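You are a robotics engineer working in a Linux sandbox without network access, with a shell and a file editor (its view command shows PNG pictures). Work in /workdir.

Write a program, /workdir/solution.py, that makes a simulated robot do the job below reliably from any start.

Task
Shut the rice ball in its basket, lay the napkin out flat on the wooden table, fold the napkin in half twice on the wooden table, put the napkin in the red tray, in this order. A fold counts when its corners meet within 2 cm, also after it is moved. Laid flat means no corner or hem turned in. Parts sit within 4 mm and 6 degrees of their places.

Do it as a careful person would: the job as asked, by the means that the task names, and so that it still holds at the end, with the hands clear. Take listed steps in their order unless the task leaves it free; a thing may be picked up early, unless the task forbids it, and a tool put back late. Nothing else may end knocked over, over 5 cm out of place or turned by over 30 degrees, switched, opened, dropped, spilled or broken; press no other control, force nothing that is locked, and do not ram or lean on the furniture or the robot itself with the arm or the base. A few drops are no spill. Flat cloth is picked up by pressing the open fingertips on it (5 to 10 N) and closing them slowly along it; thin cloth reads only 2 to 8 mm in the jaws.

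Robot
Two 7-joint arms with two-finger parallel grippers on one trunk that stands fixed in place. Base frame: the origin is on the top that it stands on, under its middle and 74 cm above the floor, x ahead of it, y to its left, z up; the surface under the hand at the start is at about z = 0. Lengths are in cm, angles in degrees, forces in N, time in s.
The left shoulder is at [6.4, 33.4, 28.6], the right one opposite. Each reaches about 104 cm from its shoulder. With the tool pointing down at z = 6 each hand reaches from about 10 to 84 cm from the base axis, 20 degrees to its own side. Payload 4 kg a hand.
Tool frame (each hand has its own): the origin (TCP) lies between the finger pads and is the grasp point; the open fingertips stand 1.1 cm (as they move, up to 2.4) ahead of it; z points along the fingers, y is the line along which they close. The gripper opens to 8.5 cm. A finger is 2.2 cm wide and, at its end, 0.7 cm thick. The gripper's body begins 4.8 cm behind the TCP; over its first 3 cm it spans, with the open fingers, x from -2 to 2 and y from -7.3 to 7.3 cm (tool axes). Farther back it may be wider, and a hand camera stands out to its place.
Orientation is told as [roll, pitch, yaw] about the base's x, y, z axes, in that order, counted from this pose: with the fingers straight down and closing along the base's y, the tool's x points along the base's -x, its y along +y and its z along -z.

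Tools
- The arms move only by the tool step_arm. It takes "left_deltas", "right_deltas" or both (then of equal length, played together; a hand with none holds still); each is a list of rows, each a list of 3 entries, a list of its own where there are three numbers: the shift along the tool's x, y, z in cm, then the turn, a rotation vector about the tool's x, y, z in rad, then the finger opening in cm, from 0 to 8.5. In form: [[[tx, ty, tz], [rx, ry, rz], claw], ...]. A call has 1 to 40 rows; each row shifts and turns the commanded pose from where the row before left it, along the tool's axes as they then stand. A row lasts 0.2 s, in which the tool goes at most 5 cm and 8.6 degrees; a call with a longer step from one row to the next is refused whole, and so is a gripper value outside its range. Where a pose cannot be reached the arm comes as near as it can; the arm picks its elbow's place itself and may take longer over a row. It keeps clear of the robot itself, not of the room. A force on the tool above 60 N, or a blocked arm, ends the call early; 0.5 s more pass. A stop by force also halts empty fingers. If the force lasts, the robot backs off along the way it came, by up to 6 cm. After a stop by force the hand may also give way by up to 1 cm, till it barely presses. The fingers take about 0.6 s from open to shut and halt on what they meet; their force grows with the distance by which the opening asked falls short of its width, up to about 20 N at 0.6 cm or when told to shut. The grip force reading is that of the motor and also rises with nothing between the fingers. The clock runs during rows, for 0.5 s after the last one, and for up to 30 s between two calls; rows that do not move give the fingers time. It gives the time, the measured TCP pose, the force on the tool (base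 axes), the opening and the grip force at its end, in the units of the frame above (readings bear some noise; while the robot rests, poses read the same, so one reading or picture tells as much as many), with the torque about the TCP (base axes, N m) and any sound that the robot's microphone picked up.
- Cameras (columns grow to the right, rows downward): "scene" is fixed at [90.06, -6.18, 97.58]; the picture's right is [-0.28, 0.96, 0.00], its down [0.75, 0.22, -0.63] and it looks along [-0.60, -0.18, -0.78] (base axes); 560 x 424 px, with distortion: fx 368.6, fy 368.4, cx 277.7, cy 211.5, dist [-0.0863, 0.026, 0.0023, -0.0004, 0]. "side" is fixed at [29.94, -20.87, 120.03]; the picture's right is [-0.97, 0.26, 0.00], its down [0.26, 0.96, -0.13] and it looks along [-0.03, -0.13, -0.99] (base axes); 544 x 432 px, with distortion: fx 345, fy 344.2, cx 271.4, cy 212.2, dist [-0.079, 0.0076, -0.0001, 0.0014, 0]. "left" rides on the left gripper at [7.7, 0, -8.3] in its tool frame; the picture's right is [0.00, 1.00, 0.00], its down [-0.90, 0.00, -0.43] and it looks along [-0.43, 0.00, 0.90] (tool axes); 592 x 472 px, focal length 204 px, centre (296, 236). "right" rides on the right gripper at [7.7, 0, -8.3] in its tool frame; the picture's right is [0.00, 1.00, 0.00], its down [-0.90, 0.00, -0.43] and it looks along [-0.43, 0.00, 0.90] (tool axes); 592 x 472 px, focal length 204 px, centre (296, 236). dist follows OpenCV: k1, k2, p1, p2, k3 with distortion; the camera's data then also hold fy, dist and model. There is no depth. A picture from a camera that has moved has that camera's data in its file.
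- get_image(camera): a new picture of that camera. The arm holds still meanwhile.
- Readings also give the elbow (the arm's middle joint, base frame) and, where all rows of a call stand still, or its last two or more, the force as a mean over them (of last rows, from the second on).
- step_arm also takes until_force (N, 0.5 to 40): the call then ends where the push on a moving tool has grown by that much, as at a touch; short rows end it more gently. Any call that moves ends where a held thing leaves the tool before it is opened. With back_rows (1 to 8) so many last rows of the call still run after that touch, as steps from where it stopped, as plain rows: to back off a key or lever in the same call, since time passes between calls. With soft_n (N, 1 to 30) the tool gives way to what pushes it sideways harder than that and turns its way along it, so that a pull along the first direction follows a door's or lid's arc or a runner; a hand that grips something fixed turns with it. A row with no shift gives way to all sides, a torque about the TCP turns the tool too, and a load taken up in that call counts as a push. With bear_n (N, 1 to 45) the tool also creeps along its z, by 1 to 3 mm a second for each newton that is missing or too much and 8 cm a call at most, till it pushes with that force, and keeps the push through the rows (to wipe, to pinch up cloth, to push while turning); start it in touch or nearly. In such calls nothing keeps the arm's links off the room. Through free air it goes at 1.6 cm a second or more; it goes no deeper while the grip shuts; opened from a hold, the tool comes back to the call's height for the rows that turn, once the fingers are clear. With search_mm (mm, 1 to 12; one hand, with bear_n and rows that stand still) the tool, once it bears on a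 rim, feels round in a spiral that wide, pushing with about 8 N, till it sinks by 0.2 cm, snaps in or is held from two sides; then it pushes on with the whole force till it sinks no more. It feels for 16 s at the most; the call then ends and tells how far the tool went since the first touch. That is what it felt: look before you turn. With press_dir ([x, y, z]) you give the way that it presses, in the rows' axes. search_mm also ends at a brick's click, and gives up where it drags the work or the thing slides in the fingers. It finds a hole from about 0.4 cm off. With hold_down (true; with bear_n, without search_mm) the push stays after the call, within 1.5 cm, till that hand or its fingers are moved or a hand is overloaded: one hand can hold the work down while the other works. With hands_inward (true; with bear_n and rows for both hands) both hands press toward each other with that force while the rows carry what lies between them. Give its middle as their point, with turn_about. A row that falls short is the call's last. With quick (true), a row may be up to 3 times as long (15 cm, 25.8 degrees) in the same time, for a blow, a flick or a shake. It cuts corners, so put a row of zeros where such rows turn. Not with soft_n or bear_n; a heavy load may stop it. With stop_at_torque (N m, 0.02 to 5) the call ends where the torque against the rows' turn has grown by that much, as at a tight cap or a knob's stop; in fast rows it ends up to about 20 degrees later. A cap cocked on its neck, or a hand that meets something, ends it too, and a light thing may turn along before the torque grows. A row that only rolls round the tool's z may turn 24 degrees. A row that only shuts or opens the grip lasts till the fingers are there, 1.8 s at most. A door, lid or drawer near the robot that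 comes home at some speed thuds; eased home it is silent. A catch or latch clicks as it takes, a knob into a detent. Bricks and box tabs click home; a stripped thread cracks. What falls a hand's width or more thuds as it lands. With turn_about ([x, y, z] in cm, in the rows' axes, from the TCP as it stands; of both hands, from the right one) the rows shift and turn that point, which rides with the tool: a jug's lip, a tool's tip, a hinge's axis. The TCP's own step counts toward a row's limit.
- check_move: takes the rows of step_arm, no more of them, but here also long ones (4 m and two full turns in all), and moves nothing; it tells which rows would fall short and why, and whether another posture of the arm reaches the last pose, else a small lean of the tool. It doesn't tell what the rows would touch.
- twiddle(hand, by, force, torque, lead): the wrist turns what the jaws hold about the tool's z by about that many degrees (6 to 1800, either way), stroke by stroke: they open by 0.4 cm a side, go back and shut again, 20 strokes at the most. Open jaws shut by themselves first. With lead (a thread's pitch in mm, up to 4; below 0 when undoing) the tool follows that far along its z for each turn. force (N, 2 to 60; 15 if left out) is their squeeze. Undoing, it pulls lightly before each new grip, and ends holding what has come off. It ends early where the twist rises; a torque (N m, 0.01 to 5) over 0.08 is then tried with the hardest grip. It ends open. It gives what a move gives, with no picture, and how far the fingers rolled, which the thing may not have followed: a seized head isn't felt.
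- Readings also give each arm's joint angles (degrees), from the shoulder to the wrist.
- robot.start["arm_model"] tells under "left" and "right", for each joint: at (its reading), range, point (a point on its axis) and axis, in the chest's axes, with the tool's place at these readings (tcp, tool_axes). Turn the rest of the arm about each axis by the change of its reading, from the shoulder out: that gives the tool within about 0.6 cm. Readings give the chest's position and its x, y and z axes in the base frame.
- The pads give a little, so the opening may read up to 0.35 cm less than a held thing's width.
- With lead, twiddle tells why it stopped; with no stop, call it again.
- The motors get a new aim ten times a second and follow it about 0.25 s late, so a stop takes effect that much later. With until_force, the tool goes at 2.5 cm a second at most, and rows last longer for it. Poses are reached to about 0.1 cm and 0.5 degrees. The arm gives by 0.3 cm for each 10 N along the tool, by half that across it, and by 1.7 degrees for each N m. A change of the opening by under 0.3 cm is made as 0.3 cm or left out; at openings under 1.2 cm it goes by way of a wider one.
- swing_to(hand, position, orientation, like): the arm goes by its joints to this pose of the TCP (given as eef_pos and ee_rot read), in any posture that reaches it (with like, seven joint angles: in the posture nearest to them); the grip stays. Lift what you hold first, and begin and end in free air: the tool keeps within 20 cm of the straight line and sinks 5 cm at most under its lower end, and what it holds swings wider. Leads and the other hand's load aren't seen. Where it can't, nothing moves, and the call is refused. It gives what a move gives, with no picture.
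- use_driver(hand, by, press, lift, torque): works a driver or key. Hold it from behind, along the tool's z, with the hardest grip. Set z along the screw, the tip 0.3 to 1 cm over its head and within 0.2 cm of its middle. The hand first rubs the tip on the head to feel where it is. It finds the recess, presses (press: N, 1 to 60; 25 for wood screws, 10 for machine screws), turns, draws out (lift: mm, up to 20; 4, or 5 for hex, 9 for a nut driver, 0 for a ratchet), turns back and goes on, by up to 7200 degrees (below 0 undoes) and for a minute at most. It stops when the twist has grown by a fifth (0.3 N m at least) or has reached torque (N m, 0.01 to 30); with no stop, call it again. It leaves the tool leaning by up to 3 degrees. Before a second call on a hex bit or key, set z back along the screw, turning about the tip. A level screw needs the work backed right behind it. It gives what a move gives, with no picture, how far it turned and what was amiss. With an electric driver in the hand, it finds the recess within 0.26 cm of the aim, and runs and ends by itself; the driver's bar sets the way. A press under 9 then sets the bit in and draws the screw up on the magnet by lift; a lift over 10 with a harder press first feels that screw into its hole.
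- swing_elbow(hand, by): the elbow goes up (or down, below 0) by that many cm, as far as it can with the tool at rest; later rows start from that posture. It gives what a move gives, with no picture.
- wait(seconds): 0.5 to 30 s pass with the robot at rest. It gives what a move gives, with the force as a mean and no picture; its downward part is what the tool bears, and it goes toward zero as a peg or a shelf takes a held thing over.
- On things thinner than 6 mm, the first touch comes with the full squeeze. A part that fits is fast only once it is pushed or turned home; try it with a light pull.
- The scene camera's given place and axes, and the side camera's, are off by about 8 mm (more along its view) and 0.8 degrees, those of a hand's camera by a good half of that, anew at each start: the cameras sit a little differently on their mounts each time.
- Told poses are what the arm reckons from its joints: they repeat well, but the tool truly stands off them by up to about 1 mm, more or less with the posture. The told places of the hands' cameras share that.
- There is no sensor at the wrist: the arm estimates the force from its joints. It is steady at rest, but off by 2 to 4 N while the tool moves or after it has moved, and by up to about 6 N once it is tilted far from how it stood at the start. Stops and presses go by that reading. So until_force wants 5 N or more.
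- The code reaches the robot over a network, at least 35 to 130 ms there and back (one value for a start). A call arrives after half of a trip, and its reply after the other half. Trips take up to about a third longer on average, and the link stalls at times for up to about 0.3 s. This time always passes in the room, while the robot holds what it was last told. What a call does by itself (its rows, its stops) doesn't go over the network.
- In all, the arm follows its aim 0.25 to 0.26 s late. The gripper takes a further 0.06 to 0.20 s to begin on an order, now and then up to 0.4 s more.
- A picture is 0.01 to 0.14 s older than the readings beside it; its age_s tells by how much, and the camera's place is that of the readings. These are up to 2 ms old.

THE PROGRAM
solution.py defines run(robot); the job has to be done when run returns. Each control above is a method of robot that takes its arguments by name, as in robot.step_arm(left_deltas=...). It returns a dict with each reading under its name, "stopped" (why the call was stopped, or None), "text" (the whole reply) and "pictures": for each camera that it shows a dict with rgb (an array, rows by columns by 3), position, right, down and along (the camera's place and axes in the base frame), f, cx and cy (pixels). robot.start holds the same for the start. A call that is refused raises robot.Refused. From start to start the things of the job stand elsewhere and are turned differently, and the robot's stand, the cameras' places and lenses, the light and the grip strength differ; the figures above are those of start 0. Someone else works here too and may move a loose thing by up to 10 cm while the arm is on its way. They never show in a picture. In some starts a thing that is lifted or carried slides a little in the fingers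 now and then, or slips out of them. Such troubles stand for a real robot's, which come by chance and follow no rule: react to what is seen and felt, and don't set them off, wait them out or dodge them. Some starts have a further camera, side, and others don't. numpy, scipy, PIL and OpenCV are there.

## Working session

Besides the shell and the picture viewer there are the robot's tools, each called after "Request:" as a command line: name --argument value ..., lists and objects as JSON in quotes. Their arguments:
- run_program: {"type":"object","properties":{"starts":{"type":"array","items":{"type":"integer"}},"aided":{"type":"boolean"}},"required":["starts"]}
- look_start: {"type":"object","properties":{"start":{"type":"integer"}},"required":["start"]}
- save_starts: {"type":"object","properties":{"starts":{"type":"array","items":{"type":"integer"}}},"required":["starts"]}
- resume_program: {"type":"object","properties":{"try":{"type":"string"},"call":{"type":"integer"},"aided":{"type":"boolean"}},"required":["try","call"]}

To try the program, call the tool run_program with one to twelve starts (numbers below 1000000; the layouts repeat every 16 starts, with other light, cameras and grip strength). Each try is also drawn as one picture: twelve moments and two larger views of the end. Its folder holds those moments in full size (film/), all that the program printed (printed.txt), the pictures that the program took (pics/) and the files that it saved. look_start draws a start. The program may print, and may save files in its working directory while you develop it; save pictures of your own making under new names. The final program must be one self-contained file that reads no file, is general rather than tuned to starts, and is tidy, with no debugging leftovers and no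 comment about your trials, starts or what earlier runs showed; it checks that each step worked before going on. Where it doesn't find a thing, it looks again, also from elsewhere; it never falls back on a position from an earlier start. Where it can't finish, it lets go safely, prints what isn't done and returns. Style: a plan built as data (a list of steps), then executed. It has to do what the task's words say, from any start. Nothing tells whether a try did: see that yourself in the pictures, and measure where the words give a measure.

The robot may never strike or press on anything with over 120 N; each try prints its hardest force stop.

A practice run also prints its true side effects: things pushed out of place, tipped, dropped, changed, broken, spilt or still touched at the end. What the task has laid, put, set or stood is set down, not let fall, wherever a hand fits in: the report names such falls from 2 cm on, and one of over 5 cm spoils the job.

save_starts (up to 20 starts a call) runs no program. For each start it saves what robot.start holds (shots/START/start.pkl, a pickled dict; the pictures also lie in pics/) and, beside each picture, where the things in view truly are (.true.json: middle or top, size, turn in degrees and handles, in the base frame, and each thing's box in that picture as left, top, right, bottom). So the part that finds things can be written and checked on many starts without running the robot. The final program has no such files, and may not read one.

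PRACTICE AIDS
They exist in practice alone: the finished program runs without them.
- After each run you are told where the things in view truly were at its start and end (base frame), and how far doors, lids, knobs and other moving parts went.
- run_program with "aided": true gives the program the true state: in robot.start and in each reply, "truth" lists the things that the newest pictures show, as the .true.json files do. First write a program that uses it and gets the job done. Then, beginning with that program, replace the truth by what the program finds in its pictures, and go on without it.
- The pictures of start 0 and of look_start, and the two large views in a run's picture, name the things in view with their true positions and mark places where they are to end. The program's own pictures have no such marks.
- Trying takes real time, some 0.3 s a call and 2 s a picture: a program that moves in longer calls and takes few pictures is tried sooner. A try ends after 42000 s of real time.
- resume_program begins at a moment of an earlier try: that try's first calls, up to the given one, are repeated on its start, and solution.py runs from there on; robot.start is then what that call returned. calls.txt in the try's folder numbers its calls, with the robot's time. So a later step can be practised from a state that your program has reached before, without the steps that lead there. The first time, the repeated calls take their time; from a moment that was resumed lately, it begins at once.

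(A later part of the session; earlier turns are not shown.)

```bash
cd /workdir; cat src/65_basket.py src/50_cloth_hands.py; cat dev/hooks.py; cat dev/from.py; cat dev/var.py
```

```text
# ---------------------------------------------------------------- the rice ball, the basket and its lid

BALL_GRIP = 4.6          # height of the TCP over the foot of a ball that it holds
KNOB_GRIP = 6.6          # and over the lower edge of the lid
SEEN_FROM = {"rice ball": 24.0, "lid": 26.0, "basket": 27.0}


def find_thing(name, picture, table, centre, half):
    if name == "basket":
        return find_basket(picture, table, centre, half)
    if name == "rice ball":
        return find_ball(picture, table, centre, half)
    for foot in (BOARD / 2, LID_SEAT, BASKET_RIM):
        place = find_lid(picture, table, centre, half, foot)
        if place is not None:
            return place
    return None


def locate(job, name):
    """Where a thing stands, and a picture from straight above it; it is sought all over if need be."""
    for lookout in [None] + job.lookouts():
        if lookout is not None:
            picture = job.picture_over("right", lookout, 44.0)
            seen = {thing: find_thing(thing, picture, job.table, lookout, 28.0) for thing in SEEN_FROM}
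            job.places.update({thing: place for thing, place in seen.items() if place is not None})
        place = job.places.pop(name, None)
        for _ in range(3):
            if place is None:
                break
            picture = job.picture_over("right", place, SEEN_FROM[name], lean=0.0)
            guess, place = place, find_thing(name, picture, job.table, place, 13.0)
            log('   SEEN', name, None if place is None else (place - truth_of(name)) * 10)  #DEV
            if place is not None and dist(place, guess) < 1.5:
                job.places[name] = place
                return place, picture
    raise Failed("the %s is not to be seen" % name)


def grip_yaw(job, name, wanted):
    """A heading for taking a thing: the open jaws clear of the others, and as wanted if it can be."""
    arm, now, place = job.rig.arms["right"], job.rig.pose("right").yaw, job.places[name]
    others = [p for thing, p in job.places.items() if dist(p, place) > 5.0]

    def worth(yaw):
        jaws = place + np.outer(np.linspace(-7.3, 7.3, 9), toward(yaw + 90.0))
        room = min([0.0] + [np.linalg.norm(jaws - other, axis=1).min() - 7.0 for other in others])
        wrist = min([30.0] + [arm.wrist_room(pose(p, 5.0, yaw)) for p in (place, job.places.get("basket", place))])
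        askew = 0.0 if wanted is None else abs(wrap(yaw - wanted, 180.0))
        return 50.0 * room + 10.0 * wrist - askew - 0.05 * abs(yaw - now)

    return max(np.arange(-90.0, 400.0, 5.0), key=worth)


def reach_for(job, name, grip, opening):
    """Lowers the open jaws round a thing, if it is still there; tells whether they got there without a touch."""
    rig = job.rig
    rig.travel("right", grip.at_height(15.0), gap=opening)
    seen = find_thing(name, rig.picture("right"), job.table, grip.p[:2], 6.0)
    if seen is None or dist(seen, grip.p[:2]) > 1.3:
        return None
    rig.go("right", grip, speed=2.5, until_force=7.0)
    return not rig.state["stopped"]


def squeeze_ball(rig):
    """Closes the jaws in the smallest steps that they make, till they just hold the soft ball."""
    for gap in 2 * BALL_RADIUS + np.arange(0.57, -0.8, -0.31):
        rig.fingers(["right"], [gap, gap])
        rig.wait(0.5)
        log('   SQ', float(gap), rig.gap('right'), rig.state['right_grasp_force'])  #DEV
        if rig.state["right_grasp_force"] > 4.0:
            return True
    return False


def set_down(rig, hand):
    """Lowers what the hand holds till it stands on something, and lets go."""
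    rig.go(hand, rig.pose(hand).at_height(SHUT_TIP + 1.0), speed=2.5, until_force=6.0)
    rig.fingers([hand], [min(8.5, rig.gap(hand) + 0.6)] * 2)
    rig.rise([hand], 12.0)


def ball_in_basket(job):
    basket, picture = locate(job, "basket")
    ball = find_ball(picture, job.table, basket, 7.0, BASKET_FLOOR)
    return ball is not None and dist(ball, basket) < 1.8


def put_ball_in_basket(job):
    rig = job.rig
    if "basket" not in job.places:
        locate(job, "basket")
    ball, picture = locate(job, "rice ball")
    share, board = board_under(picture, job.table, ball, BALL_RADIUS + 0.85)
    foot = BOARD * np.clip((share - 0.24) / 0.25, 0.0, 1.0)
    grip = pose(ball, foot + BALL_GRIP, grip_yaw(job, "rice ball", board if 0.15 < share < 0.6 else None))
    log('   BALL share', share, 'foot', float(foot), TRUTH.get('sticky rice ball', {}).get('centre'), TRUTH.get('sticky rice ball', {}).get('tilt'))  #DEV
    if not (reach_for(job, "rice ball", grip, 7.5) and squeeze_ball(rig)):
        rig.go("right", grip.at_height(15.0), gap=7.5)
        return False
    log('   GRIP', rig.asked['right'], rig.gap('right'), rig.state['right_grasp_force'])  #DEV
    rig.go("right", grip.at_height(15.5), speed=3.0)
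    for _ in range(3):
        if rig.state["right_grasp_force"] < 2.0:
            break
        over = pose(locate(job, "basket")[0], 15.5, rig.pose("right").yaw)
        rig.go("right", over, speed=3.0)
        if rig.state["right_grasp_force"] < 2.0:
            break
        # Any deeper, the rim would wedge the fingers together and crush the ball.
        lowest = BASKET_RIM + 2.0 + 0.5 * (rig.gap("right") - 5.2)
        rig.go("right", over.at_height(lowest), speed=0.5, until_force=5.0)
        log('   IN z', rig.pose('right').p[2], rig.state['stopped'], rig.state['right_grasp_force'])  #DEV
        if rig.pose("right").p[2] < lowest + 0.8:
            rig.fingers(["right"], [rig.gap("right") + 0.4] * 2)
            rig.go("right", over, speed=2.0)
            break
        rig.go("right", over, speed=3.0)
    else:
        rig.go("right", grip.at_height(15.5), speed=3.0)
        set_down(rig, "right")
    rig.fingers(["right"], [7.5])
    return ball_in_basket(job)


def holds_lid(rig):
    return abs(rig.gap("right") - 2 * KNOB_RADIUS) < 0.4


def basket_is_shut(job):
    basket = job.places["basket"]
    picture = job.picture_over("right", basket, 29.0, lean=0.0)
    lid = find_lid(picture, job.table, basket, 8.0, LID_SEAT)
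    log('   SHUT', None if lid is None else (lid - basket) * 10, TRUTH.get('woven lid', {}).get('centre'), TRUTH.get('woven lid', {}).get('tilt'))  #DEV
    return lid is not None and dist(lid, basket) < 1.2


def seat_lid(job):
    """Lowers the held lid onto the basket and feels it into place."""
    rig = job.rig
    over = pose(locate(job, "basket")[0], BASKET_RIM + KNOB_GRIP + 3.5, rig.pose("right").yaw)
    rig.go("right", over, over.shifted(z=-2.2), speed=3.0)
    if not holds_lid(rig):
        return False
    seated = LID_SEAT + KNOB_GRIP
    rig.go("right", over.at_height(seated - 1.8), speed=0.5, until_force=6.0)
    touched = bool(rig.state["stopped"])
    log('   SEAT', rig.pose('right').p[2], rig.state['stopped'])  #DEV
    if touched and holds_lid(rig) and rig.pose("right").p[2] > seated + 0.3:
        rig.fingers(["right"], [0.0] * 8, bear_n=8.0, search_mm=8)
        log('   SEAT search', rig.pose('right').p[2], rig.state['stopped'])  #DEV
    if touched and rig.pose("right").p[2] < seated + 1.0:
        return True
    rig.go("right", over, speed=3.0)
    return False


def shut_basket(job):
    rig = job.rig
    lid, picture = locate(job, "lid")
    share, board = board_under(picture, job.table, lid, LID_RADIUS + 1.1)
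    grip = pose(lid, KNOB_GRIP + 0.75 * BOARD * min(1.0, share / 0.12),
                grip_yaw(job, "lid", board + 90.0 if share > 0.03 else None))
    log('   LID share', share, TRUTH.get('woven lid', {}).get('centre'), TRUTH.get('woven lid', {}).get('tilt'))  #DEV
    clear = reach_for(job, "lid", grip, 5.0)
    if clear is None:
        return False
    if not clear:
        rig.go("right", rig.pose("right").shifted(z=0.4))
    rig.fingers(["right"], [0.0] * 3)
    seated = False
    if holds_lid(rig):
        rig.go("right", grip.at_height(BASKET_RIM + KNOB_GRIP + 3.5), speed=3.0)
        seated = any(holds_lid(rig) and seat_lid(job) for _ in range(3))
    if holds_lid(rig) and not seated:
        rig.go("right", grip.at_height(rig.pose("right").p[2]), speed=3.0)
        set_down(rig, "right")
    rig.fingers(["right"], [5.0] * 2)
    rig.rise(["right"], 7.0)
    return seated and basket_is_shut(job)


# ---------------------------------------------------------------- handling cloth

EMPTY, CRAMMED = 0.08, 1.6      # the jaws read less with no cloth in them, and more only with something else

# The opening at the start of a pinch, how hard the fingertips bear on the cloth, and the steps in which they close.
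Pinch = namedtuple("Pinch", "opening press step")
DEEP = Pinch(5.0, 9.0, 0.6)
FINE = Pinch(3.2, 13.0, 0.33)
CORNER = Pinch(6.0, 6.0, 0.5)


def holding(rig, hands):
    return all(EMPTY < rig.gap(h) < CRAMMED for h in hands)


def hover(rig, grips, opening, height=2.5):
    return rig.travel_all({h: g.shifted(z=height) for h, g in grips.items()}, gap=opening)


def touch_down(rig, grips, opening):
    """Brings the fingertips just above the cloth; gives what each hand's force reads there."""
    shorter = 1.3 * (opening / 8.5) ** 3
    rig.sweep({h: [g.shifted(z=0.4 - shorter)] for h, g in grips.items()}, 2.5, gap=opening)
    return {h: float(np.clip(rig.force(h)[2], -2.0, 5.0)) for h in grips}


def pinch(rig, grips, kind, drifts=None):
    """From above: presses the open fingertips down and closes them, while each hand moves by its drift.

    The jaws shut fully only when they are off the table, so it ends with a slight lift.
    """
    bias = touch_down(rig, grips, kind.opening)
    force = kind.press + float(np.mean(list(bias.values())))
    gaps = [*np.arange(kind.opening - kind.step, 1.19, -kind.step), 0.0]
    rig.fingers(grips, [kind.opening] * 5, bear_n=force)
    rig.fingers(grips, gaps, drifts, bear_n=force)
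    rig.fingers(grips, [0.0], bear_n=force)
    rig.sweep({h: [rig.pose(h).shifted(z=0.5)] for h in grips}, 0.6)
    log('   PINCH', [rig.gap(h) for h in grips], 'bias', list(bias.values())); nap('pinched')  #DEV
    return holding(rig, grips)


def stroke(rig, spots, shift):
    """Presses the fingertips lightly on the cloth and draws it along the table, the hands parting a little."""
    apart = 0.4 * unit(spots["left"] - spots["right"])
    shifts, grips = {"left": shift + apart, "right": shift - apart}, {}
    for hand, spot in spots.items():
        yaw = rig.pick_yaw(hand, spot, 0.0)
        lean = max((rig.reachable(hand, at, 0.0, yaw).lean for at in (spot, spot + shift)), key=np.linalg.norm)
        grips[hand] = tip_pose(spot, 0.0, yaw, lean)
    hover(rig, grips, 2.0)
    force = 4.0 + float(np.mean(list(touch_down(rig, grips, 2.0).values())))
    rig.fingers(HANDS, [2.0] * 6, bear_n=force)
    rig.play(rig.rows({h: [rig.pose(h).shifted(shifts[h])] for h in HANDS}, 1.0), bear_n=force)
    rig.rise(HANDS, 6.0)
    nap('stroked')  #DEV


def let_go(rig, hands):
    rig.fingers(hands, [2.0, 3.5, 5.0])
    rig.rise(hands)


def drop_cloth(rig):
    """Lowers whatever cloth is in the jaws to the table, lets go of it and leaves both hands in free air."""
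    hands = [h for h in HANDS if rig.asked[h] < 1.0]
    high = {h: [rig.reachable(h, rig.pose(h).tips, 1.5, rig.pose(h).yaw, level=False)] for h in hands
            if holding(rig, [h]) and rig.pose(h).tips[2] > 2.5}
    if high:
        rig.sweep(high, 2.5, until_force=8.0)
    if hands:
        let_go(rig, hands)


def carry(rig, stations, speed):
    """Moves both hands as they stand; a station gives the place midway between their fingertips, and the height."""
    held = {h: rig.pose(h) for h in HANDS}
    middle = between_hands(rig)
    return rig.sweep({h: [tip_pose(at.tips[:2] + place - middle, height, at.yaw, at.lean) for place, height in stations]
                      for h, at in held.items()}, speed)


def between_hands(rig):
    return np.mean([rig.pose(h).tips[:2] for h in HANDS], axis=0)


class Pair:
    """Both hands, with the cloth hanging from the line between them.

    The line's heading runs from the left hand to the right one. A hand keeps its angle
    to that line, unless it is given the angle that it is to take.
    """

    def __init__(self, rig, **angles):
        self.rig = rig
        self.measure()
        self.yaws = {h: rig.pose(h).yaw - self.line for h in HANDS}
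        for hand, angle in angles.items():
            self.yaws[hand] += wrap(angle - self.yaws[hand], 180.0)

    def measure(self):
        a, b = (self.rig.pose(h).tips for h in HANDS)
        self.middle, self.height = (a + b)[:2] / 2, (a + b)[2] / 2
        self.line, self.width = wrap(heading(b - a) + 90.0) - 90.0, dist(a, b)

    def poses(self, middle, height, line=None, width=None):
        line, width = self.line if line is None else line, width or self.width
        return {h: self.rig.reachable(h, middle - side * toward(line) * width / 2, height, line + self.yaws[h], level=False)
                for h, side in zip(HANDS, (1, -1))}

    def sweep(self, stations, speed, **options):
        arrived = self.rig.sweep({h: [poses[h] for poses in stations] for h in HANDS}, speed, **options)
        self.measure()
        return arrived

    def hang(self, middle, height, line, width):
        """Lifts the cloth and carries it to where it is to be laid from."""
        stations = [{h: self.rig.pose(h).shifted(z=0.12 * height) for h in HANDS}]
        for moved, risen, widened in ((0.3, 0.6, 0.5), (0.7, 0.95, 1.0), (1.0, 1.0, 1.0)):
            stations.append(self.poses(self.middle + (middle - self.middle) * moved, height * risen,
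                                       self.line + (line - self.line) * moved,
                                       self.width + (width - self.width) * widened))
        arrived = self.sweep(stations, 3.5)
        for hand in HANDS:
            self.rig.raise_elbow(hand)
        nap('hung')  #DEV
        return arrived

    def tighten(self, most):
        """Draws the hands apart till the cloth is taut between them."""
        self.sweep([self.poses(self.middle, self.height, width=most)], 0.4, until_force=6.0)
        log('   TIGHT to', self.width, 'most', most, str(self.rig.state['stopped'])[:30], [self.rig.gap(h) for h in HANDS])  #DEV
        if self.rig.state["stopped"]:
            self.width -= 1.0

    def follow(self, way, path, speed=3.0):
        """Moves to the line's left (way 1) or right, along a path of distances and heights."""
        ahead = left_of(toward(self.line)) * way
        arrived = self.sweep([self.poses(self.middle + ahead * gone, height) for gone, height in path], speed)
        nap('laid')  #DEV
        return arrived

    def lay(self, way, run, end=0.3, speed=3.0):
        """Brushes the hanging hem over the table and lays the rest down after it."""
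        top = self.height
        return self.follow(way, ((5.0, top - 2.8), ((run + 3.5) / 2, (top + end) / 2 - 0.3), (run - 1.5, end + 2.2), (run, end)), speed)


# ---- dev overlay
import time as _time, json as _json, builtins as _b
_LOG=open('log.txt','a')
def log(*a):
    _LOG.write(' '.join(str(np.round(x,1).tolist()) if isinstance(x,np.ndarray) else ('%.2f'%x if isinstance(x,float) else str(x)) for x in a).replace(', ',',')+'\n'); _LOG.flush()
TRUTH={}
class Spy:
    def __init__(s,r):
        s.r=r; s.Refused=r.Refused; s.start=s.last=r.start; s.n=0; s.t0=_time.time(); s.keep(r.start)
    def keep(s,o):
        for x in o.get('truth') or []: TRUTH[x['name']]=x
    def __getattr__(s,name):
        f=getattr(s.r,name)
        def call(**kw):
            s.n+=1
            try: o=f(**kw)
            except s.Refused as e:
                log('#%d'%s.n,name,'REFUSED',str(e)[:200]); raise
            s.keep(o)
            if name=='get_image':
                p=o['pictures'][kw['camera']]
                cv2.imwrite('p%03d_%s.png'%(s.n,kw['camera']),p['rgb'][...,::-1])
                _json.dump({'cam':{k:(v.tolist() if isinstance(v,np.ndarray) else v) for k,v in p.items() if k!='rgb'},'truth':TRUTH,'state':{k:v for k,v in getattr(s,'last',s.start).items() if k.startswith(('left_','right_'))}},open('p%03d_%s.json'%(s.n,kw['camera']),'w'))
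                log('#%d'%s.n,'pic',kw['camera'])
            elif name!='check_move':
                s.last=o
                hs=[h for h in HANDS if h+'_deltas' in kw or kw.get('hand')==h]
                extra=[l for l in o['text'].split('\n') if not l.startswith(('left_','right_','chest','time_s','left joints','right joints'))]
                log('#%d t=%.1f %s'%(s.n,o['time_s'],name[:5]),*['%s %s %s g%.2f/%.0f F%s el%s j7=%.0f'%(h[0].upper(),np.round(o[h+'_eef_pos'],1).tolist(),np.round(o[h+'_ee_rot']).astype(int).tolist(),o[h+'_finger_gap'],o[h+'_grasp_force'],np.round(o[h+'_force']).astype(int).tolist(),np.round(o[h+'_elbow']).astype(int).tolist(),o[h+'_joint angles'][6]) for h in hs],'!! '+' / '.join(extra)[:260] if extra else '')
            return o
        return call
def nap(tag=''):
    n=TRUTH.get('napkin')
    if n: log('   NAP',tag,n['own_corners'],n['lies_open'],'top',n['top_z'])
def own(): return np.array(TRUTH['napkin']['own_corners'],float) if 'napkin' in TRUTH else np.zeros((4,3))
LAY=[[42.8, -52.2], [45.5, -45.8], [43.6, -55.7], [45.6, -49.8], [45.1, -48.1], [50.1, -52.0], [46.8, -57.5], [46.9, -50.3], [43.1, -49.0], [47.6, -50.3], [46.6, -53.7], [43.1, -51.7], [50.1, -47.3], [44.1, -49.5], [44.6, -47.0], [50.4, -50.7]]
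def layout():
    return int(np.argmin(np.linalg.norm(np.array(LAY)-TRUTH['rice basket']['centre'][:2],axis=1)))
def mismatch(tag):
    if 'napkin' in TRUTH:
        oc=own(); log('   MISS',tag,sorted(round(dist(oc[i],oc[j]),1) for i in range(4) for j in range(i)),'top',TRUTH['napkin']['top_z'],'open',TRUTH['napkin']['lies_open'])
SHOWN=[0]
def show(cl):
    SHOWN[0]+=1; nap('v%02d'%SHOWN[0])
    if cl is not None: cv2.imwrite('v%02d.png'%SHOWN[0],draw(cl,own() if 'napkin' in TRUTH else np.zeros((0,3))))
def resumed(robot):
    robot=Spy(robot); job=Job(robot); T=TRUTH; job.rig.picture('scene'); tb=T['wooden table']['top']
    job.table=Table(tb[0]+39.85,tb[1]+69.5); job.tray=job.tray_home=Tray(np.array(T['red tray']['centre'][:2]),wrap(T['red tray']['yaw'],90))
    job.rig.mounts={h:np.array(m) for h,m in MOUNTS[layout()].items()}; job.places['napkin']=C()
    return job
def stack(tag):
    if 'napkin' not in TRUTH: return
    c=own(); m=np.median(c[:,:2],0)
    log('   ST',tag,'%.1f/%.1f'%(max(dist(a,b) for a in c for b in c),max(dist(a[:2],b[:2]) for a in c for b in c)),' '.join('(%.1f %.1f|%.1f)'%(*(p[:2]-m),p[2]) for p in c),'o%.2f t%.1f'%(TRUTH['napkin']['lies_open'],TRUTH['napkin']['top_z']))
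def truth_of(name): return np.array(TRUTH.get({'rice ball':'sticky rice ball','lid':'woven lid','basket':'rice basket'}[name],{}).get('centre',[0,0])[:2])
def C(): return np.array(TRUTH['napkin']['centre'][:2])
def rel(rig,tag):
    if 'napkin' not in TRUTH: return
    c=own(); out=[]
    for h in HANDS:
        at=rig.pose(h)
        for i in range(4):
            if dist(c[i],at.tips)<7: out.append('%s c%d %s'%(h[0],i,np.round((c[i]-at.tips)@at.axes,1).tolist()))
    log('   MARK rel',tag,*out)
def corner_truth(p):
    c=own(); return np.array([np.r_[x[:2]-p,x[2]] for x in c if dist(x[:2],p)<6])
def run(robot):
    job=resumed(robot); job.layings=1; names=[s.name for s in PLAN]; index=[s.act.__name__ for s in PLAN].index(V['first'])
    job.phase=np.array(V.get('tc',{}).get(layout(),(0,0)))
    if V.get('park'): make_room(job)
    if V['first'] in ("slide_to_edge","fold_again"): view_folded(job,C()); job.lengths=np.linalg.norm(np.subtract(*job.cloth.ends()),axis=1)
    elif V['first'] in ('lay_out','fold_once'): find_napkin(job)
    for _ in range(V.get('steps',8)):
        step=PLAN[index]; worked=step.act(job); log('STEP',step.act.__name__,worked,'call',job.rig.robot.n); log('   MARK STEP',step.act.__name__,worked)
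        if step.act.__name__==V.get('last','put_in_tray') or not(worked or V.get('redo')): break
        index=index+1 if worked else names.index(step.back or step.name)
V=dict(slack=0.2,gap=1.5,off=(0,-1.5),shot=1,lift=((-0.5,0,3,15,30),(-5,0,10,45,30),(-12,0,16,65,20),(-16,0,20.5,75,5)),lay=((-18.5,0,20,75,-27),(-17,0,16.5,75,-23),(-13.5,0,13.8,65,-12),(-7.5,0,9,48,6),(-1.8,-.1,4.2,23,33),(0,-.2,2.3,15,43)),out=((0,-.2,2.6,15,43),(1.2,3.8,2.6,10,43),(1.2,5,6,10,43)))
```

```bash
cd /workdir; cat src/70_flatten.py src/36_weave_view.py
```

```text
# ---------------------------------------------------------------- laying the napkin out

CORNER_DEPTH = 1.3       # how far inside its tip a corner is taken
HEM_STEP = 9.0           # how far from a corner the crumpled napkin is taken by its hem

# For a napkin that hangs long, and short: how far the hand has gone and its height, and how far behind it the end then lies.
Trail = namedtuple("Trail", "path behind")
TRAILS = (Trail(((4.5, 35.0), (9.0, 31.0), (25.5, 26.0), (41.5, 14.0), (46.0, 13.0)), 26.0),
          Trail(((4.0, 21.0), (12.0, 15.0), (28.0, 4.0), (32.0, 3.0)), 21.0))


def find_napkin(job):
    """Looks at the napkin from straight above it; it is sought all over if need be."""
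    for spot in [job.places["napkin"]] + job.lookouts() if "napkin" in job.places else job.lookouts():
        for _ in range(3):
            spot = np.clip(spot, (12.0, job.table.right + 12.0), (job.table.front - 10.0, 5.0))
            cloth = job.view_cloth(spot, 46.0 if spot[1] > -45.0 else 38.0, 26.0)
            if cloth is None:
                break
            if dist(cloth.middle, spot) < 7.0:
                return cloth
            spot = cloth.middle
        if cloth:
            return cloth
    raise Failed("the napkin is not to be seen")


def take_corners(job, corners, way):
    """Squeezes each corner, given by its tip and the way into the cloth, between the fingertips.

    That draws in the hem, so each hand gives way toward the other as it closes. The hands
    are set so that they can go on to lay the cloth forward (way 1) or backward.
    """
    rig, aims = job.rig, {}
    for hand, (tip, inward) in corners.items():
        spot, yaw, side = tip + inward * CORNER_DEPTH, heading(inward), SIDE[hand]
        if not job.has_room(spot):
            return False
        path = [job.work_place + (ahead, side * NAPKIN / 2) for ahead in (-22.0, 22.0)]
        yaw = rig.pick_yaw(hand, spot, yaw, wrap(-side * (90.0 + 45.0 * way) - yaw), path)
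        aims[hand] = rig.reachable(hand, spot, 0.0, yaw)
    for within in (1.5, 2.5):
        hover(rig, aims, CORNER.opening, 10.0)
        grips = dict(aims)
        for hand, (tip, _) in corners.items():
            cloth = job.cloth_below(hand)
            corner = cloth and cloth.corner_at(tip, within)
            log('   CORNER', hand, tip, corner and (corner.tip - tip) * 10)  #DEV
            if corner:
                grips[hand] = aims[hand].shifted(corner.tip - tip)
            elif cloth is None or np.linalg.norm(cloth.outline - tip, axis=1).min() > 2.0:
                return False
        left, right = ((grips.get(h) or rig.pose(h)).tips[:2] for h in HANDS)
        give = unit(right - left) * 0.75 * (CORNER_DEPTH + FINGER_WIDTH / 2)
        if pinch(rig, grips, CORNER, {"left": give, "right": -give}):
            return True
        let_go(rig, grips)
    return False


def lay_curtain(job, way):
    """Lets the napkin hang from the hem between the hands and lays it down, forward (way 1) or backward.

    Backward, it is drawn up over the table's front edge, which combs out corners that are turned under.
    """
    pair = Pair(job.rig, left=-45.0 * way, right=45.0 * way)
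    end = job.work_place + (way * (NAPKIN / 2 - 1.0), 0.0)
    run = NAPKIN + 4.5 if way > 0 else job.table.front + 5.0 - end[0]
    pair.hang(end - (way * run, 0.0), NAPKIN + 0.5, -90.0, min(pair.width, 28.0))
    pair.tighten(NAPKIN - 1.8)
    if way > 0:
        pair.lay(way, run)
    else:
        pair.follow(way, ((1.0, 28.0), (13.0, 25.0), (26.0, 16.0), (run - 1.5, 2.5), (run, 0.3)))


def corner_grip(cloth, point):
    """The tip and the way into the cloth at a corner of the outline, true or not."""
    corner = cloth.corner_at(point)
    if corner:
        return corner.tip, unit(corner.u + corner.v)
    near = cloth.mask & (np.linalg.norm(cloth.view.grid - point, axis=-1) < 5.0)
    return point, unit(cloth.view.grid[near].mean(0) - point)


def lift_by_hem(job):
    """Takes the napkin by a hem, a little way from its best corner; gives whether that hem is blue, or None."""
    rig, cloth = job.rig, job.cloth
    line, choices = cloth.outline, []
    for corner in cloth.corners:
        at = np.linalg.norm(line - corner.tip, axis=1).argmin()
        for sense, hem, blue in ((1, corner.u, corner.blue[0]), (-1, corner.v, corner.blue[1])):
            middle, along = fit_line(line[(at + sense * (int(10 * HEM_STEP) + np.arange(-25, 25))) % len(line)])
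            straight = (middle - corner.tip) @ hem - 2 * abs(cross(hem, middle - corner.tip)) + 5 * along @ hem
            inward = left_of(along) * sense
            spot = middle + inward * 1.8
            if job.has_room(spot):
                choices.append((60 * corner.match + straight, spot, inward, blue))
    if not choices:
        free = [spot for spot in cloth.view.grid[cloth.depth > 1.5][::20] if job.has_room(spot)]
        if not free:
            raise Failed("the napkin lies where no hand can take it")
        choices = [(0.0, min(free, key=lambda spot: dist(spot, job.work_place)), toward(90.0), 0)]
    _, spot, inward, blue = max(choices, key=lambda choice: choice[0])
    grip = rig.reachable("right", spot, 0.0, rig.pick_yaw("right", spot, heading(inward)))
    log('   Q', spot, 'blue', blue)  #DEV
    hover(rig, {"right": grip}, DEEP.opening, 6.0)
    return blue if pinch(rig, {"right": grip}, DEEP) else None


def trail_napkin(job, trail):
    """Lets the napkin hang from the right hand and trails it over the table; gives where its end should lie."""
    rig, held = job.rig, job.rig.pose("right")
    job.rest("left")
    arm, start = rig.arms["right"], job.work_place + (-3.0, 15.0)
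    arc = [arm.base + 28.0 * toward(bearing) for bearing in np.arange(arm.bearing(held.p), 10.0, 35.0)]
    places = arc or [held.p[:2]]
    yaws = np.linspace(held.yaw, 180.0, len(places) + 1)
    rig.go("right", held.shifted(z=17.0), *[pose(p, 50.0, yaw) for p, yaw in zip(places, yaws)],
           tip_pose(start, 43.0, 180.0), speed=4.5)
    rig.raise_elbow("right")
    nap('hang')  #DEV
    rig.go("right", *[tip_pose(start - (0.0, gone), height, 180.0) for gone, height in trail.path], speed=3.0)
    job.places["napkin"] = start - (0.0, trail.path[-1][0] - trail.behind / 2)
    return start - (0.0, trail.path[-1][0] - trail.behind)


def untangle(job):
    """Opens a crumpled napkin.

    Hung from a hem near one corner, its lowest point is the opposite corner. Stretched
    between the two and laid down, it shows a third corner, next to the second one.
    """
    rig = job.rig
    blue = lift_by_hem(job)
    if blue is None:
        return
    for trail in TRAILS:
        end = trail_napkin(job, trail)
        if not holding(rig, ["right"]):
            return
        cloth = job.cloth_in(job.picture_over("left", end, 30.0, 90.0), end, 22.0)
        if cloth:
            break
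    else:
        return
    held = rig.pose("right").tips[:2]
    far = max(cloth.outline, key=lambda point: dist(point, held))
    corner = next((c for c in cloth.corners if dist(c.tip, held) > dist(far, held) - 5.0), None)
    way = 1
    if corner and corner.blue[0] != corner.blue[1]:
        hem, other = (corner.u, corner.v) if corner.blue[0] != blue else (corner.v, corner.u)
        way = 1 if hem[0] < other[0] else -1
    log('   A', corner and corner.match, corner and corner.blue, 'way', way)  #DEV
    if not take_corners(job, {"left": corner_grip(cloth, corner.tip if corner else far)}, -way):
        return
    pair, run = Pair(rig, left=0.0), 31.0
    pair.hang(job.work_place + (-way * run / 2, 0.0), 30.0, -90.0, min(pair.width, 36.0))
    pair.tighten(42.0)
    pair.lay(way, run, 1.5)
    let_go(rig, ["right"])
    job.places["napkin"] = job.work_place
    cloth = job.cloth_in(job.picture_over("right", job.work_place - (0.0, 7.0), 38.0), job.work_place, 26.0)
    if cloth is None or not holding(rig, ["left"]):
        return
    held = rig.pose("left").tips[:2]
    free = [c for c in cloth.corners if 22.0 < dist(c.tip, held) < 37.0 and min((held - c.tip) * (way, 1)) > 10.0]
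    log('   D', [(round(c.match, 2), c.blue) for c in free])  #DEV
    if free and take_corners(job, {"right": corner_grip(cloth, free[0].tip)}, -way):
        lay_curtain(job, -way)


def best_hem(job):
    """The side of the outline whose ends look most like true corners, by the hand that is to take each end."""
    cloth, choices = job.cloth, []
    quad, weave = cloth.quad(), Weave(cloth)
    matches = [corner.match if corner else 0.2 for corner in map(cloth.corner_at, quad)]
    if weave.whole:
        matches = [min(max(match, 0.6), 1.2 - 0.6 * weave.shortfall(end)) for match, end in zip(matches, quad)]
    for i in range(4):
        for left, right, combed in ((i, i - 1, False), (i - 1, i, True)):
            length = dist(quad[left], quad[right])
            lengthwise = abs(unit(quad[left] - quad[right])[0])
            free = all(job.has_room(quad[k] + unit(cloth.middle - quad[k]) * CORNER_DEPTH) for k in (left, right))
            if 22.0 < length < NAPKIN + 2.5 and quad[left][1] > quad[right][1] - 12.0 and free:
                worth = 2 * min(matches[left], matches[right]) + matches[left] + matches[right]
                choices.append((worth + 0.15 * min(length, NAPKIN - 0.5) - 0.2 * lengthwise + 0.5 * combed, left, right))
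    log('   HEMS', np.array(matches) * 10, quad, choices and max(choices))  #DEV
    return dict(zip(HANDS, quad[list(max(choices)[1:])])) if choices else None


def lay_again(job, ends):
    """Takes the napkin by the ends of a hem and lays it down anew, so that the rest is brushed out."""
    way = 1 if cross(ends["right"] - ends["left"], job.cloth.middle - ends["left"]) < 0 else -1
    if take_corners(job, {hand: corner_grip(job.cloth, end) for hand, end in ends.items()}, way):
        job.places["napkin"] = job.work_place
        lay_curtain(job, way)


def smooth(job):
    """Draws the open napkin a little way by its front or rear hem, which pulls out ridges and ripples."""
    way = -1 if job.cloth.middle[0] > job.work_place[0] - 1.0 else 1
    left, right = job.cloth.ends()[way > 0]
    ahead = left_of(unit(right - left)) * way
    spots = {"left": left + unit(right - left) * 5.0, "right": right + unit(left - right) * 5.0}
    stroke(job.rig, {hand: spot - 2.8 * ahead for hand, spot in spots.items()}, 3.0 * ahead)


def brush(job, tip, out):
    """Brushes a corner that is turned in back to its place at tip, with one fingertip of a leaning hand, and presses it."""
    rig, hand, opening = job.rig, "left" if tip[1] > job.work_place[1] else "right", 6.0
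    if not job.has_room(tip - out):
        return
    job.rest(OTHER[hand])
    for lean in range(20, 37, 2):
        end = pose(tip - out, 0.0, rig.pick_yaw(hand, tip, heading(out) + 90.0), lean * out)
        ahead = end.axes[:, 1] * np.sign(end.axes[:2, 1] @ out)
        end = end._replace(p=end.p - end.axes[:, 2] * SHUT_TIP + ahead * (opening / 2 + FINGER_THICKNESS))
        if not rig.arms[hand].cramped(end):
            break
    grip = {hand: end.shifted(-5.5 * out, 0.3)}
    if hover(rig, grip, opening):
        rig.fingers(grip, [opening] * 5, bear_n=4.0 + touch_down(rig, grip, opening)[hand])
        end = end.at_height(rig.pose(hand).p[2] + 0.35)
        rig.go(hand, end.shifted(-5.5 * out), end, speed=1.0)
        rig.go(hand, end.shifted(z=-0.8))
    log('   MARK brushed', hand, tip, lean, own(), rig.force(hand))  #DEV
    rig.rise([hand], 6.0)


def brush_corners(job):
    """Brushes out those corners of the open napkin that fall short."""
    weave = Weave(job.cloth)
    for end in job.cloth.quad() if weave.whole else ():
        tip = weave.on_table(weave.middle + np.sign(weave.on_cloth(end) - weave.middle) * NAPKIN / 2)
        if 0.8 < weave.shortfall(end) < 3.5:
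            brush(job, tip, unit(tip - job.cloth.middle))


def lies_flat(job):
    cloth = job.cloth
    log('   FLAT? area %.3f' % (cloth.area / NAPKIN ** 2), 'marks', len(Weave(cloth).marks), 'spread', Weave(cloth).spread_out(), TRUTH.get('napkin', {}).get('lies_open'), 'off', cloth.middle - job.work_place)  #DEV
    return cloth.area > 0.96 * NAPKIN ** 2 and Weave(cloth).spread_out()


def tidy_up(job):
    """Lets go of the napkin and, if it lies open, smooths it; tells whether it then lies flat."""
    drop_cloth(job.rig)
    find_napkin(job)
    lies_flat(job)  #DEV
    for least, tidy in ((0.9, smooth), (0.97, smooth), (0.97, brush_corners)):
        if job.cloth.area < least * NAPKIN ** 2 or dist(job.cloth.middle, job.work_place) > 7.0:
            break
        tidy(job)
        find_napkin(job)
        if lies_flat(job):
            job.phase = Weave(job.cloth).middle
            return True
    return False


def lay_out(job):
    """One more attempt at opening the napkin, by the way that fits how it lies."""
    if job.cloth is None:
        find_napkin(job)
    job.layings += 1
    half_open = job.cloth.area > (0.6 if job.layings % 3 else 0.8) * NAPKIN ** 2
    ends = best_hem(job) if half_open and dist(job.cloth.middle, job.work_place) < 14.0 else None
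    if ends:
        lay_again(job, ends)
    else:
        untangle(job)
    return tidy_up(job)


def corner_near(job, mark):
    """In cloth coordinates, the top layer's corner near a mark; the flat napkin showed how its corners lie to the checks."""
    return mark + wrap(job.phase - mark, 2 * CHECK)


def corner_shows(job, tip, signs, outside=0.0):
    """Looks closely whether a corner of the top layer is turned in or, if it looks from outside, stands up."""
    picture = job.picture_over("right", tip + outside * unit(signs), 22.0, 225.0)
    cloth = job.cloth_in(picture, tip, 12.0, 0.4, least=12.0)
    weave = cloth and Weave(cloth)
    return bool(weave and len(weave.marks) >= 4 and weave.corner_whole(corner_near(job, weave.on_cloth(tip)), signs))


def choose_top_corner(job):
    """The front right corner will end on top; while it stands up, the napkin is laid again, turned by a quarter."""
    while job.spare_turns:
        weave, (rear, front) = Weave(job.cloth), job.cloth.ends()
        if corner_shows(job, weave.on_table(weave.middle + (NAPKIN / 2, -NAPKIN / 2)), (1, -1), 8.0):
            break
        job.spare_turns -= 1
        lay_again(job, {"left": front[0], "right": rear[0]})
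        if not tidy_up(job):
            return False
    return True


class Weave:
    """The lattice of blue checks on the napkin's top layer; it maps the table to the cloth and back.

    Cloth coordinates are in cm, the first running roughly along x and the second along y.
    """

    def __init__(self, cloth):
        self.cloth = cloth
        view = cloth.view
        blue = (view.warmth < np.mean(np.percentile(view.warmth[cloth.mask], [10, 50]))) & cloth.mask
        _, _, stats, middles = cv2.connectedComponentsWithStats(view.morph(blue, cv2.MORPH_OPEN, 0.3).astype(np.uint8))
        size = stats[:, cv2.CC_STAT_AREA] * (view.step / CHECK) ** 2
        self.places, self.marks = self.chain(view.place(middles[(size > 0.4) & (size < 1.5)]))

    @staticmethod
    def chain(spots):
        """Numbers the spots from the middle outward, each by its step from a neighbour."""
        steps = (spots[:, None] - spots[None]).reshape(-1, 2) @ [1.0, 1.0j]
        steps = steps[abs(abs(steps) - 2 * CHECK) < 0.5]
        if len(steps) < 8:
            return np.zeros((0, 2)), np.zeros((0, 2))
        first = toward(np.degrees(np.angle((steps ** 4).sum())) / 4)
        frame = 2 * CHECK * np.array([first, left_of(first)])
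        found = {(0, 0): int(np.linalg.norm(spots - spots.mean(0), axis=1).argmin())}
        queue = [(0, 0)]
        for i, k in queue:
            for step in ((1, 0), (0, 1), (-1, 0), (0, -1)):
                cell = (i + step[0], k + step[1])
                off = np.linalg.norm(spots - spots[found[i, k]] - step @ frame, axis=1)
                if cell not in found and off.min() < 0.9 and off.argmin() not in found.values():
                    found[cell] = int(off.argmin())
                    queue.append(cell)
        return spots[list(found.values())], 2 * CHECK * np.array(list(found), float)

    @staticmethod
    def carry(points, source, target):
        """Maps points by the affine map that fits the pairs nearest to each."""
        offset = source[None] - np.atleast_2d(points)[:, None]
        far = (offset ** 2).sum(-1)
        weight = np.exp((far.min(1, keepdims=True) - far) / 18.0) + 1e-4
        design = np.concatenate([np.ones(far.shape + (1,)), offset], -1)
        weighted = (design * weight[..., None]).transpose(0, 2, 1)
        fit = np.linalg.solve(weighted @ design + 1e-6 * np.eye(3), weighted @ target)
        return fit[:, 0].reshape(np.shape(points))

    def on_table(self, marks):
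        return self.carry(marks, self.marks, self.places)

    def on_cloth(self, places):
        return self.carry(places, self.places, self.marks)

    @property
    def whole(self):
        """Whether every row and every column of blue checks shows."""
        return len(self.marks) >= 85 and np.allclose(np.ptp(self.marks, axis=0), NAPKIN - 2 * CHECK)

    @property
    def middle(self):
        """The napkin's middle in cloth coordinates; it lies half a check off the middle of the blue ones."""
        checks = (self.marks.min(0) + self.marks.max(0)) / 2
        seen = np.percentile(self.on_cloth(self.cloth.outline[::3]), [10, 90], axis=0).mean(0)
        return checks - np.where(checks > seen, 1, -1) * CHECK / 2

    def shortfall(self, place):
        """By how much the outline falls short of the napkin's corner that is nearest to the place."""
        middle = self.middle
        way = unit(np.sign(self.on_cloth(place) - middle))
        return NAPKIN / 2 ** 0.5 - ((self.on_cloth(self.cloth.outline) - middle) @ way).max()

    def spread_out(self):
        """Whether all of the napkin shows: the blue checks, and every corner and hem around them."""
        if not self.whole:
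            return False
        border = abs(self.on_cloth(self.cloth.outline) - self.middle)
        hems = border[border.min(1) < NAPKIN / 2 - 2.5].max(1)
        log('   SHORT', np.array([self.shortfall(c) for c in self.cloth.quad()]), NAPKIN / 2 - hems.min())  #DEV
        return max(map(self.shortfall, self.cloth.quad())) < 0.9 and hems.min() > NAPKIN / 2 - 0.9

    def corner_whole(self, corner, signs):
        """Whether the check at a corner, which points along the signs, has its own colour and no edge running across it."""
        view, out = self.cloth.view, unit(signs)
        line = corner - np.outer(np.arange(0.65, 1.9, 0.1), out)
        strips = [self.on_table(line + aside * left_of(out)) for aside in np.arange(-0.25, 0.3, 0.1)]
        shade = np.log(view.at(view.light, strips)).mean(0)
        own, twin = view.at(view.warmth, self.on_table(np.array([line[2], corner - 2.5 * CHECK * np.array(signs)])))
        log('   MARK corner', signs, 'hue %.2f steep %.2f' % (own - twin, abs(shade[3:] - shade[:-3]).max()), corner_truth(self.on_table(corner)))  #DEV
        return abs(own - twin) < 0.3 and abs(shade[3:] - shade[:-3]).max() < 0.13

    def middle_line(self, inset):
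        """The rear and the front end of the line between two rows of checks that halves the napkin."""
        outline = self.on_cloth(self.cloth.outline[::3])
        across = (np.round(np.percentile(outline[:, 1], [8, 92]).mean() / CHECK - 0.5) + 0.5) * CHECK
        along = outline[abs(outline[:, 1] - across) < 2.5, 0]
        return self.on_table(np.array([[along.min() + inset, across], [along.max() - inset, across]]))


def crease_offset(picture, at, nearest):
    """The step from the jaws' middle to the border between two rows of checks.

    The checks are read on both sides of the jaws, from nearest outward, so that it
    works over the flat cloth and on a ridge that has been pinched up alike.
    """
    view = TopView(picture, at.tips, 7.0, step=0.05)
    across = unit(at.axes[:2, 1])
    strip = at.tips[:2] - np.outer(np.arange(0.0, 1.2, 0.1), toward(at.yaw))
    waves = 1.0
    for side in (1, -1):
        steps = side * (nearest + np.arange(0.025, 2 * CHECK, 0.05))
        shade = view.at(view.warmth, strip[:, None] + np.outer(steps, across)).mean(0)
        waves = waves * (shade @ np.exp(1j * np.pi * steps / CHECK))
    return across * np.angle(-waves) * CHECK / (2 * np.pi)


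def drift(before, after, place, way):
    """How far the checks around a place have been dragged along way between two pictures, up to a check and a half."""
    along, across = np.arange(-2 * CHECK, 2 * CHECK, CHECK / 6), np.arange(-CHECK, CHECK, CHECK / 6)
    patch = place + along[:, None, None] * way + across[:, None] * left_of(way)
    waves = []
    for picture in (before, after):
        view = TopView(picture, place, 5.0, 0.35)
        shade = view.at(view.warmth, patch).mean(1)
        waves.append((shade - shade.mean()) @ np.exp(1j * np.pi * along / CHECK))
    return 1.0 + wrap(np.angle(waves[1] / waves[0]) * CHECK / np.pi - 1.0, 2 * CHECK)
```

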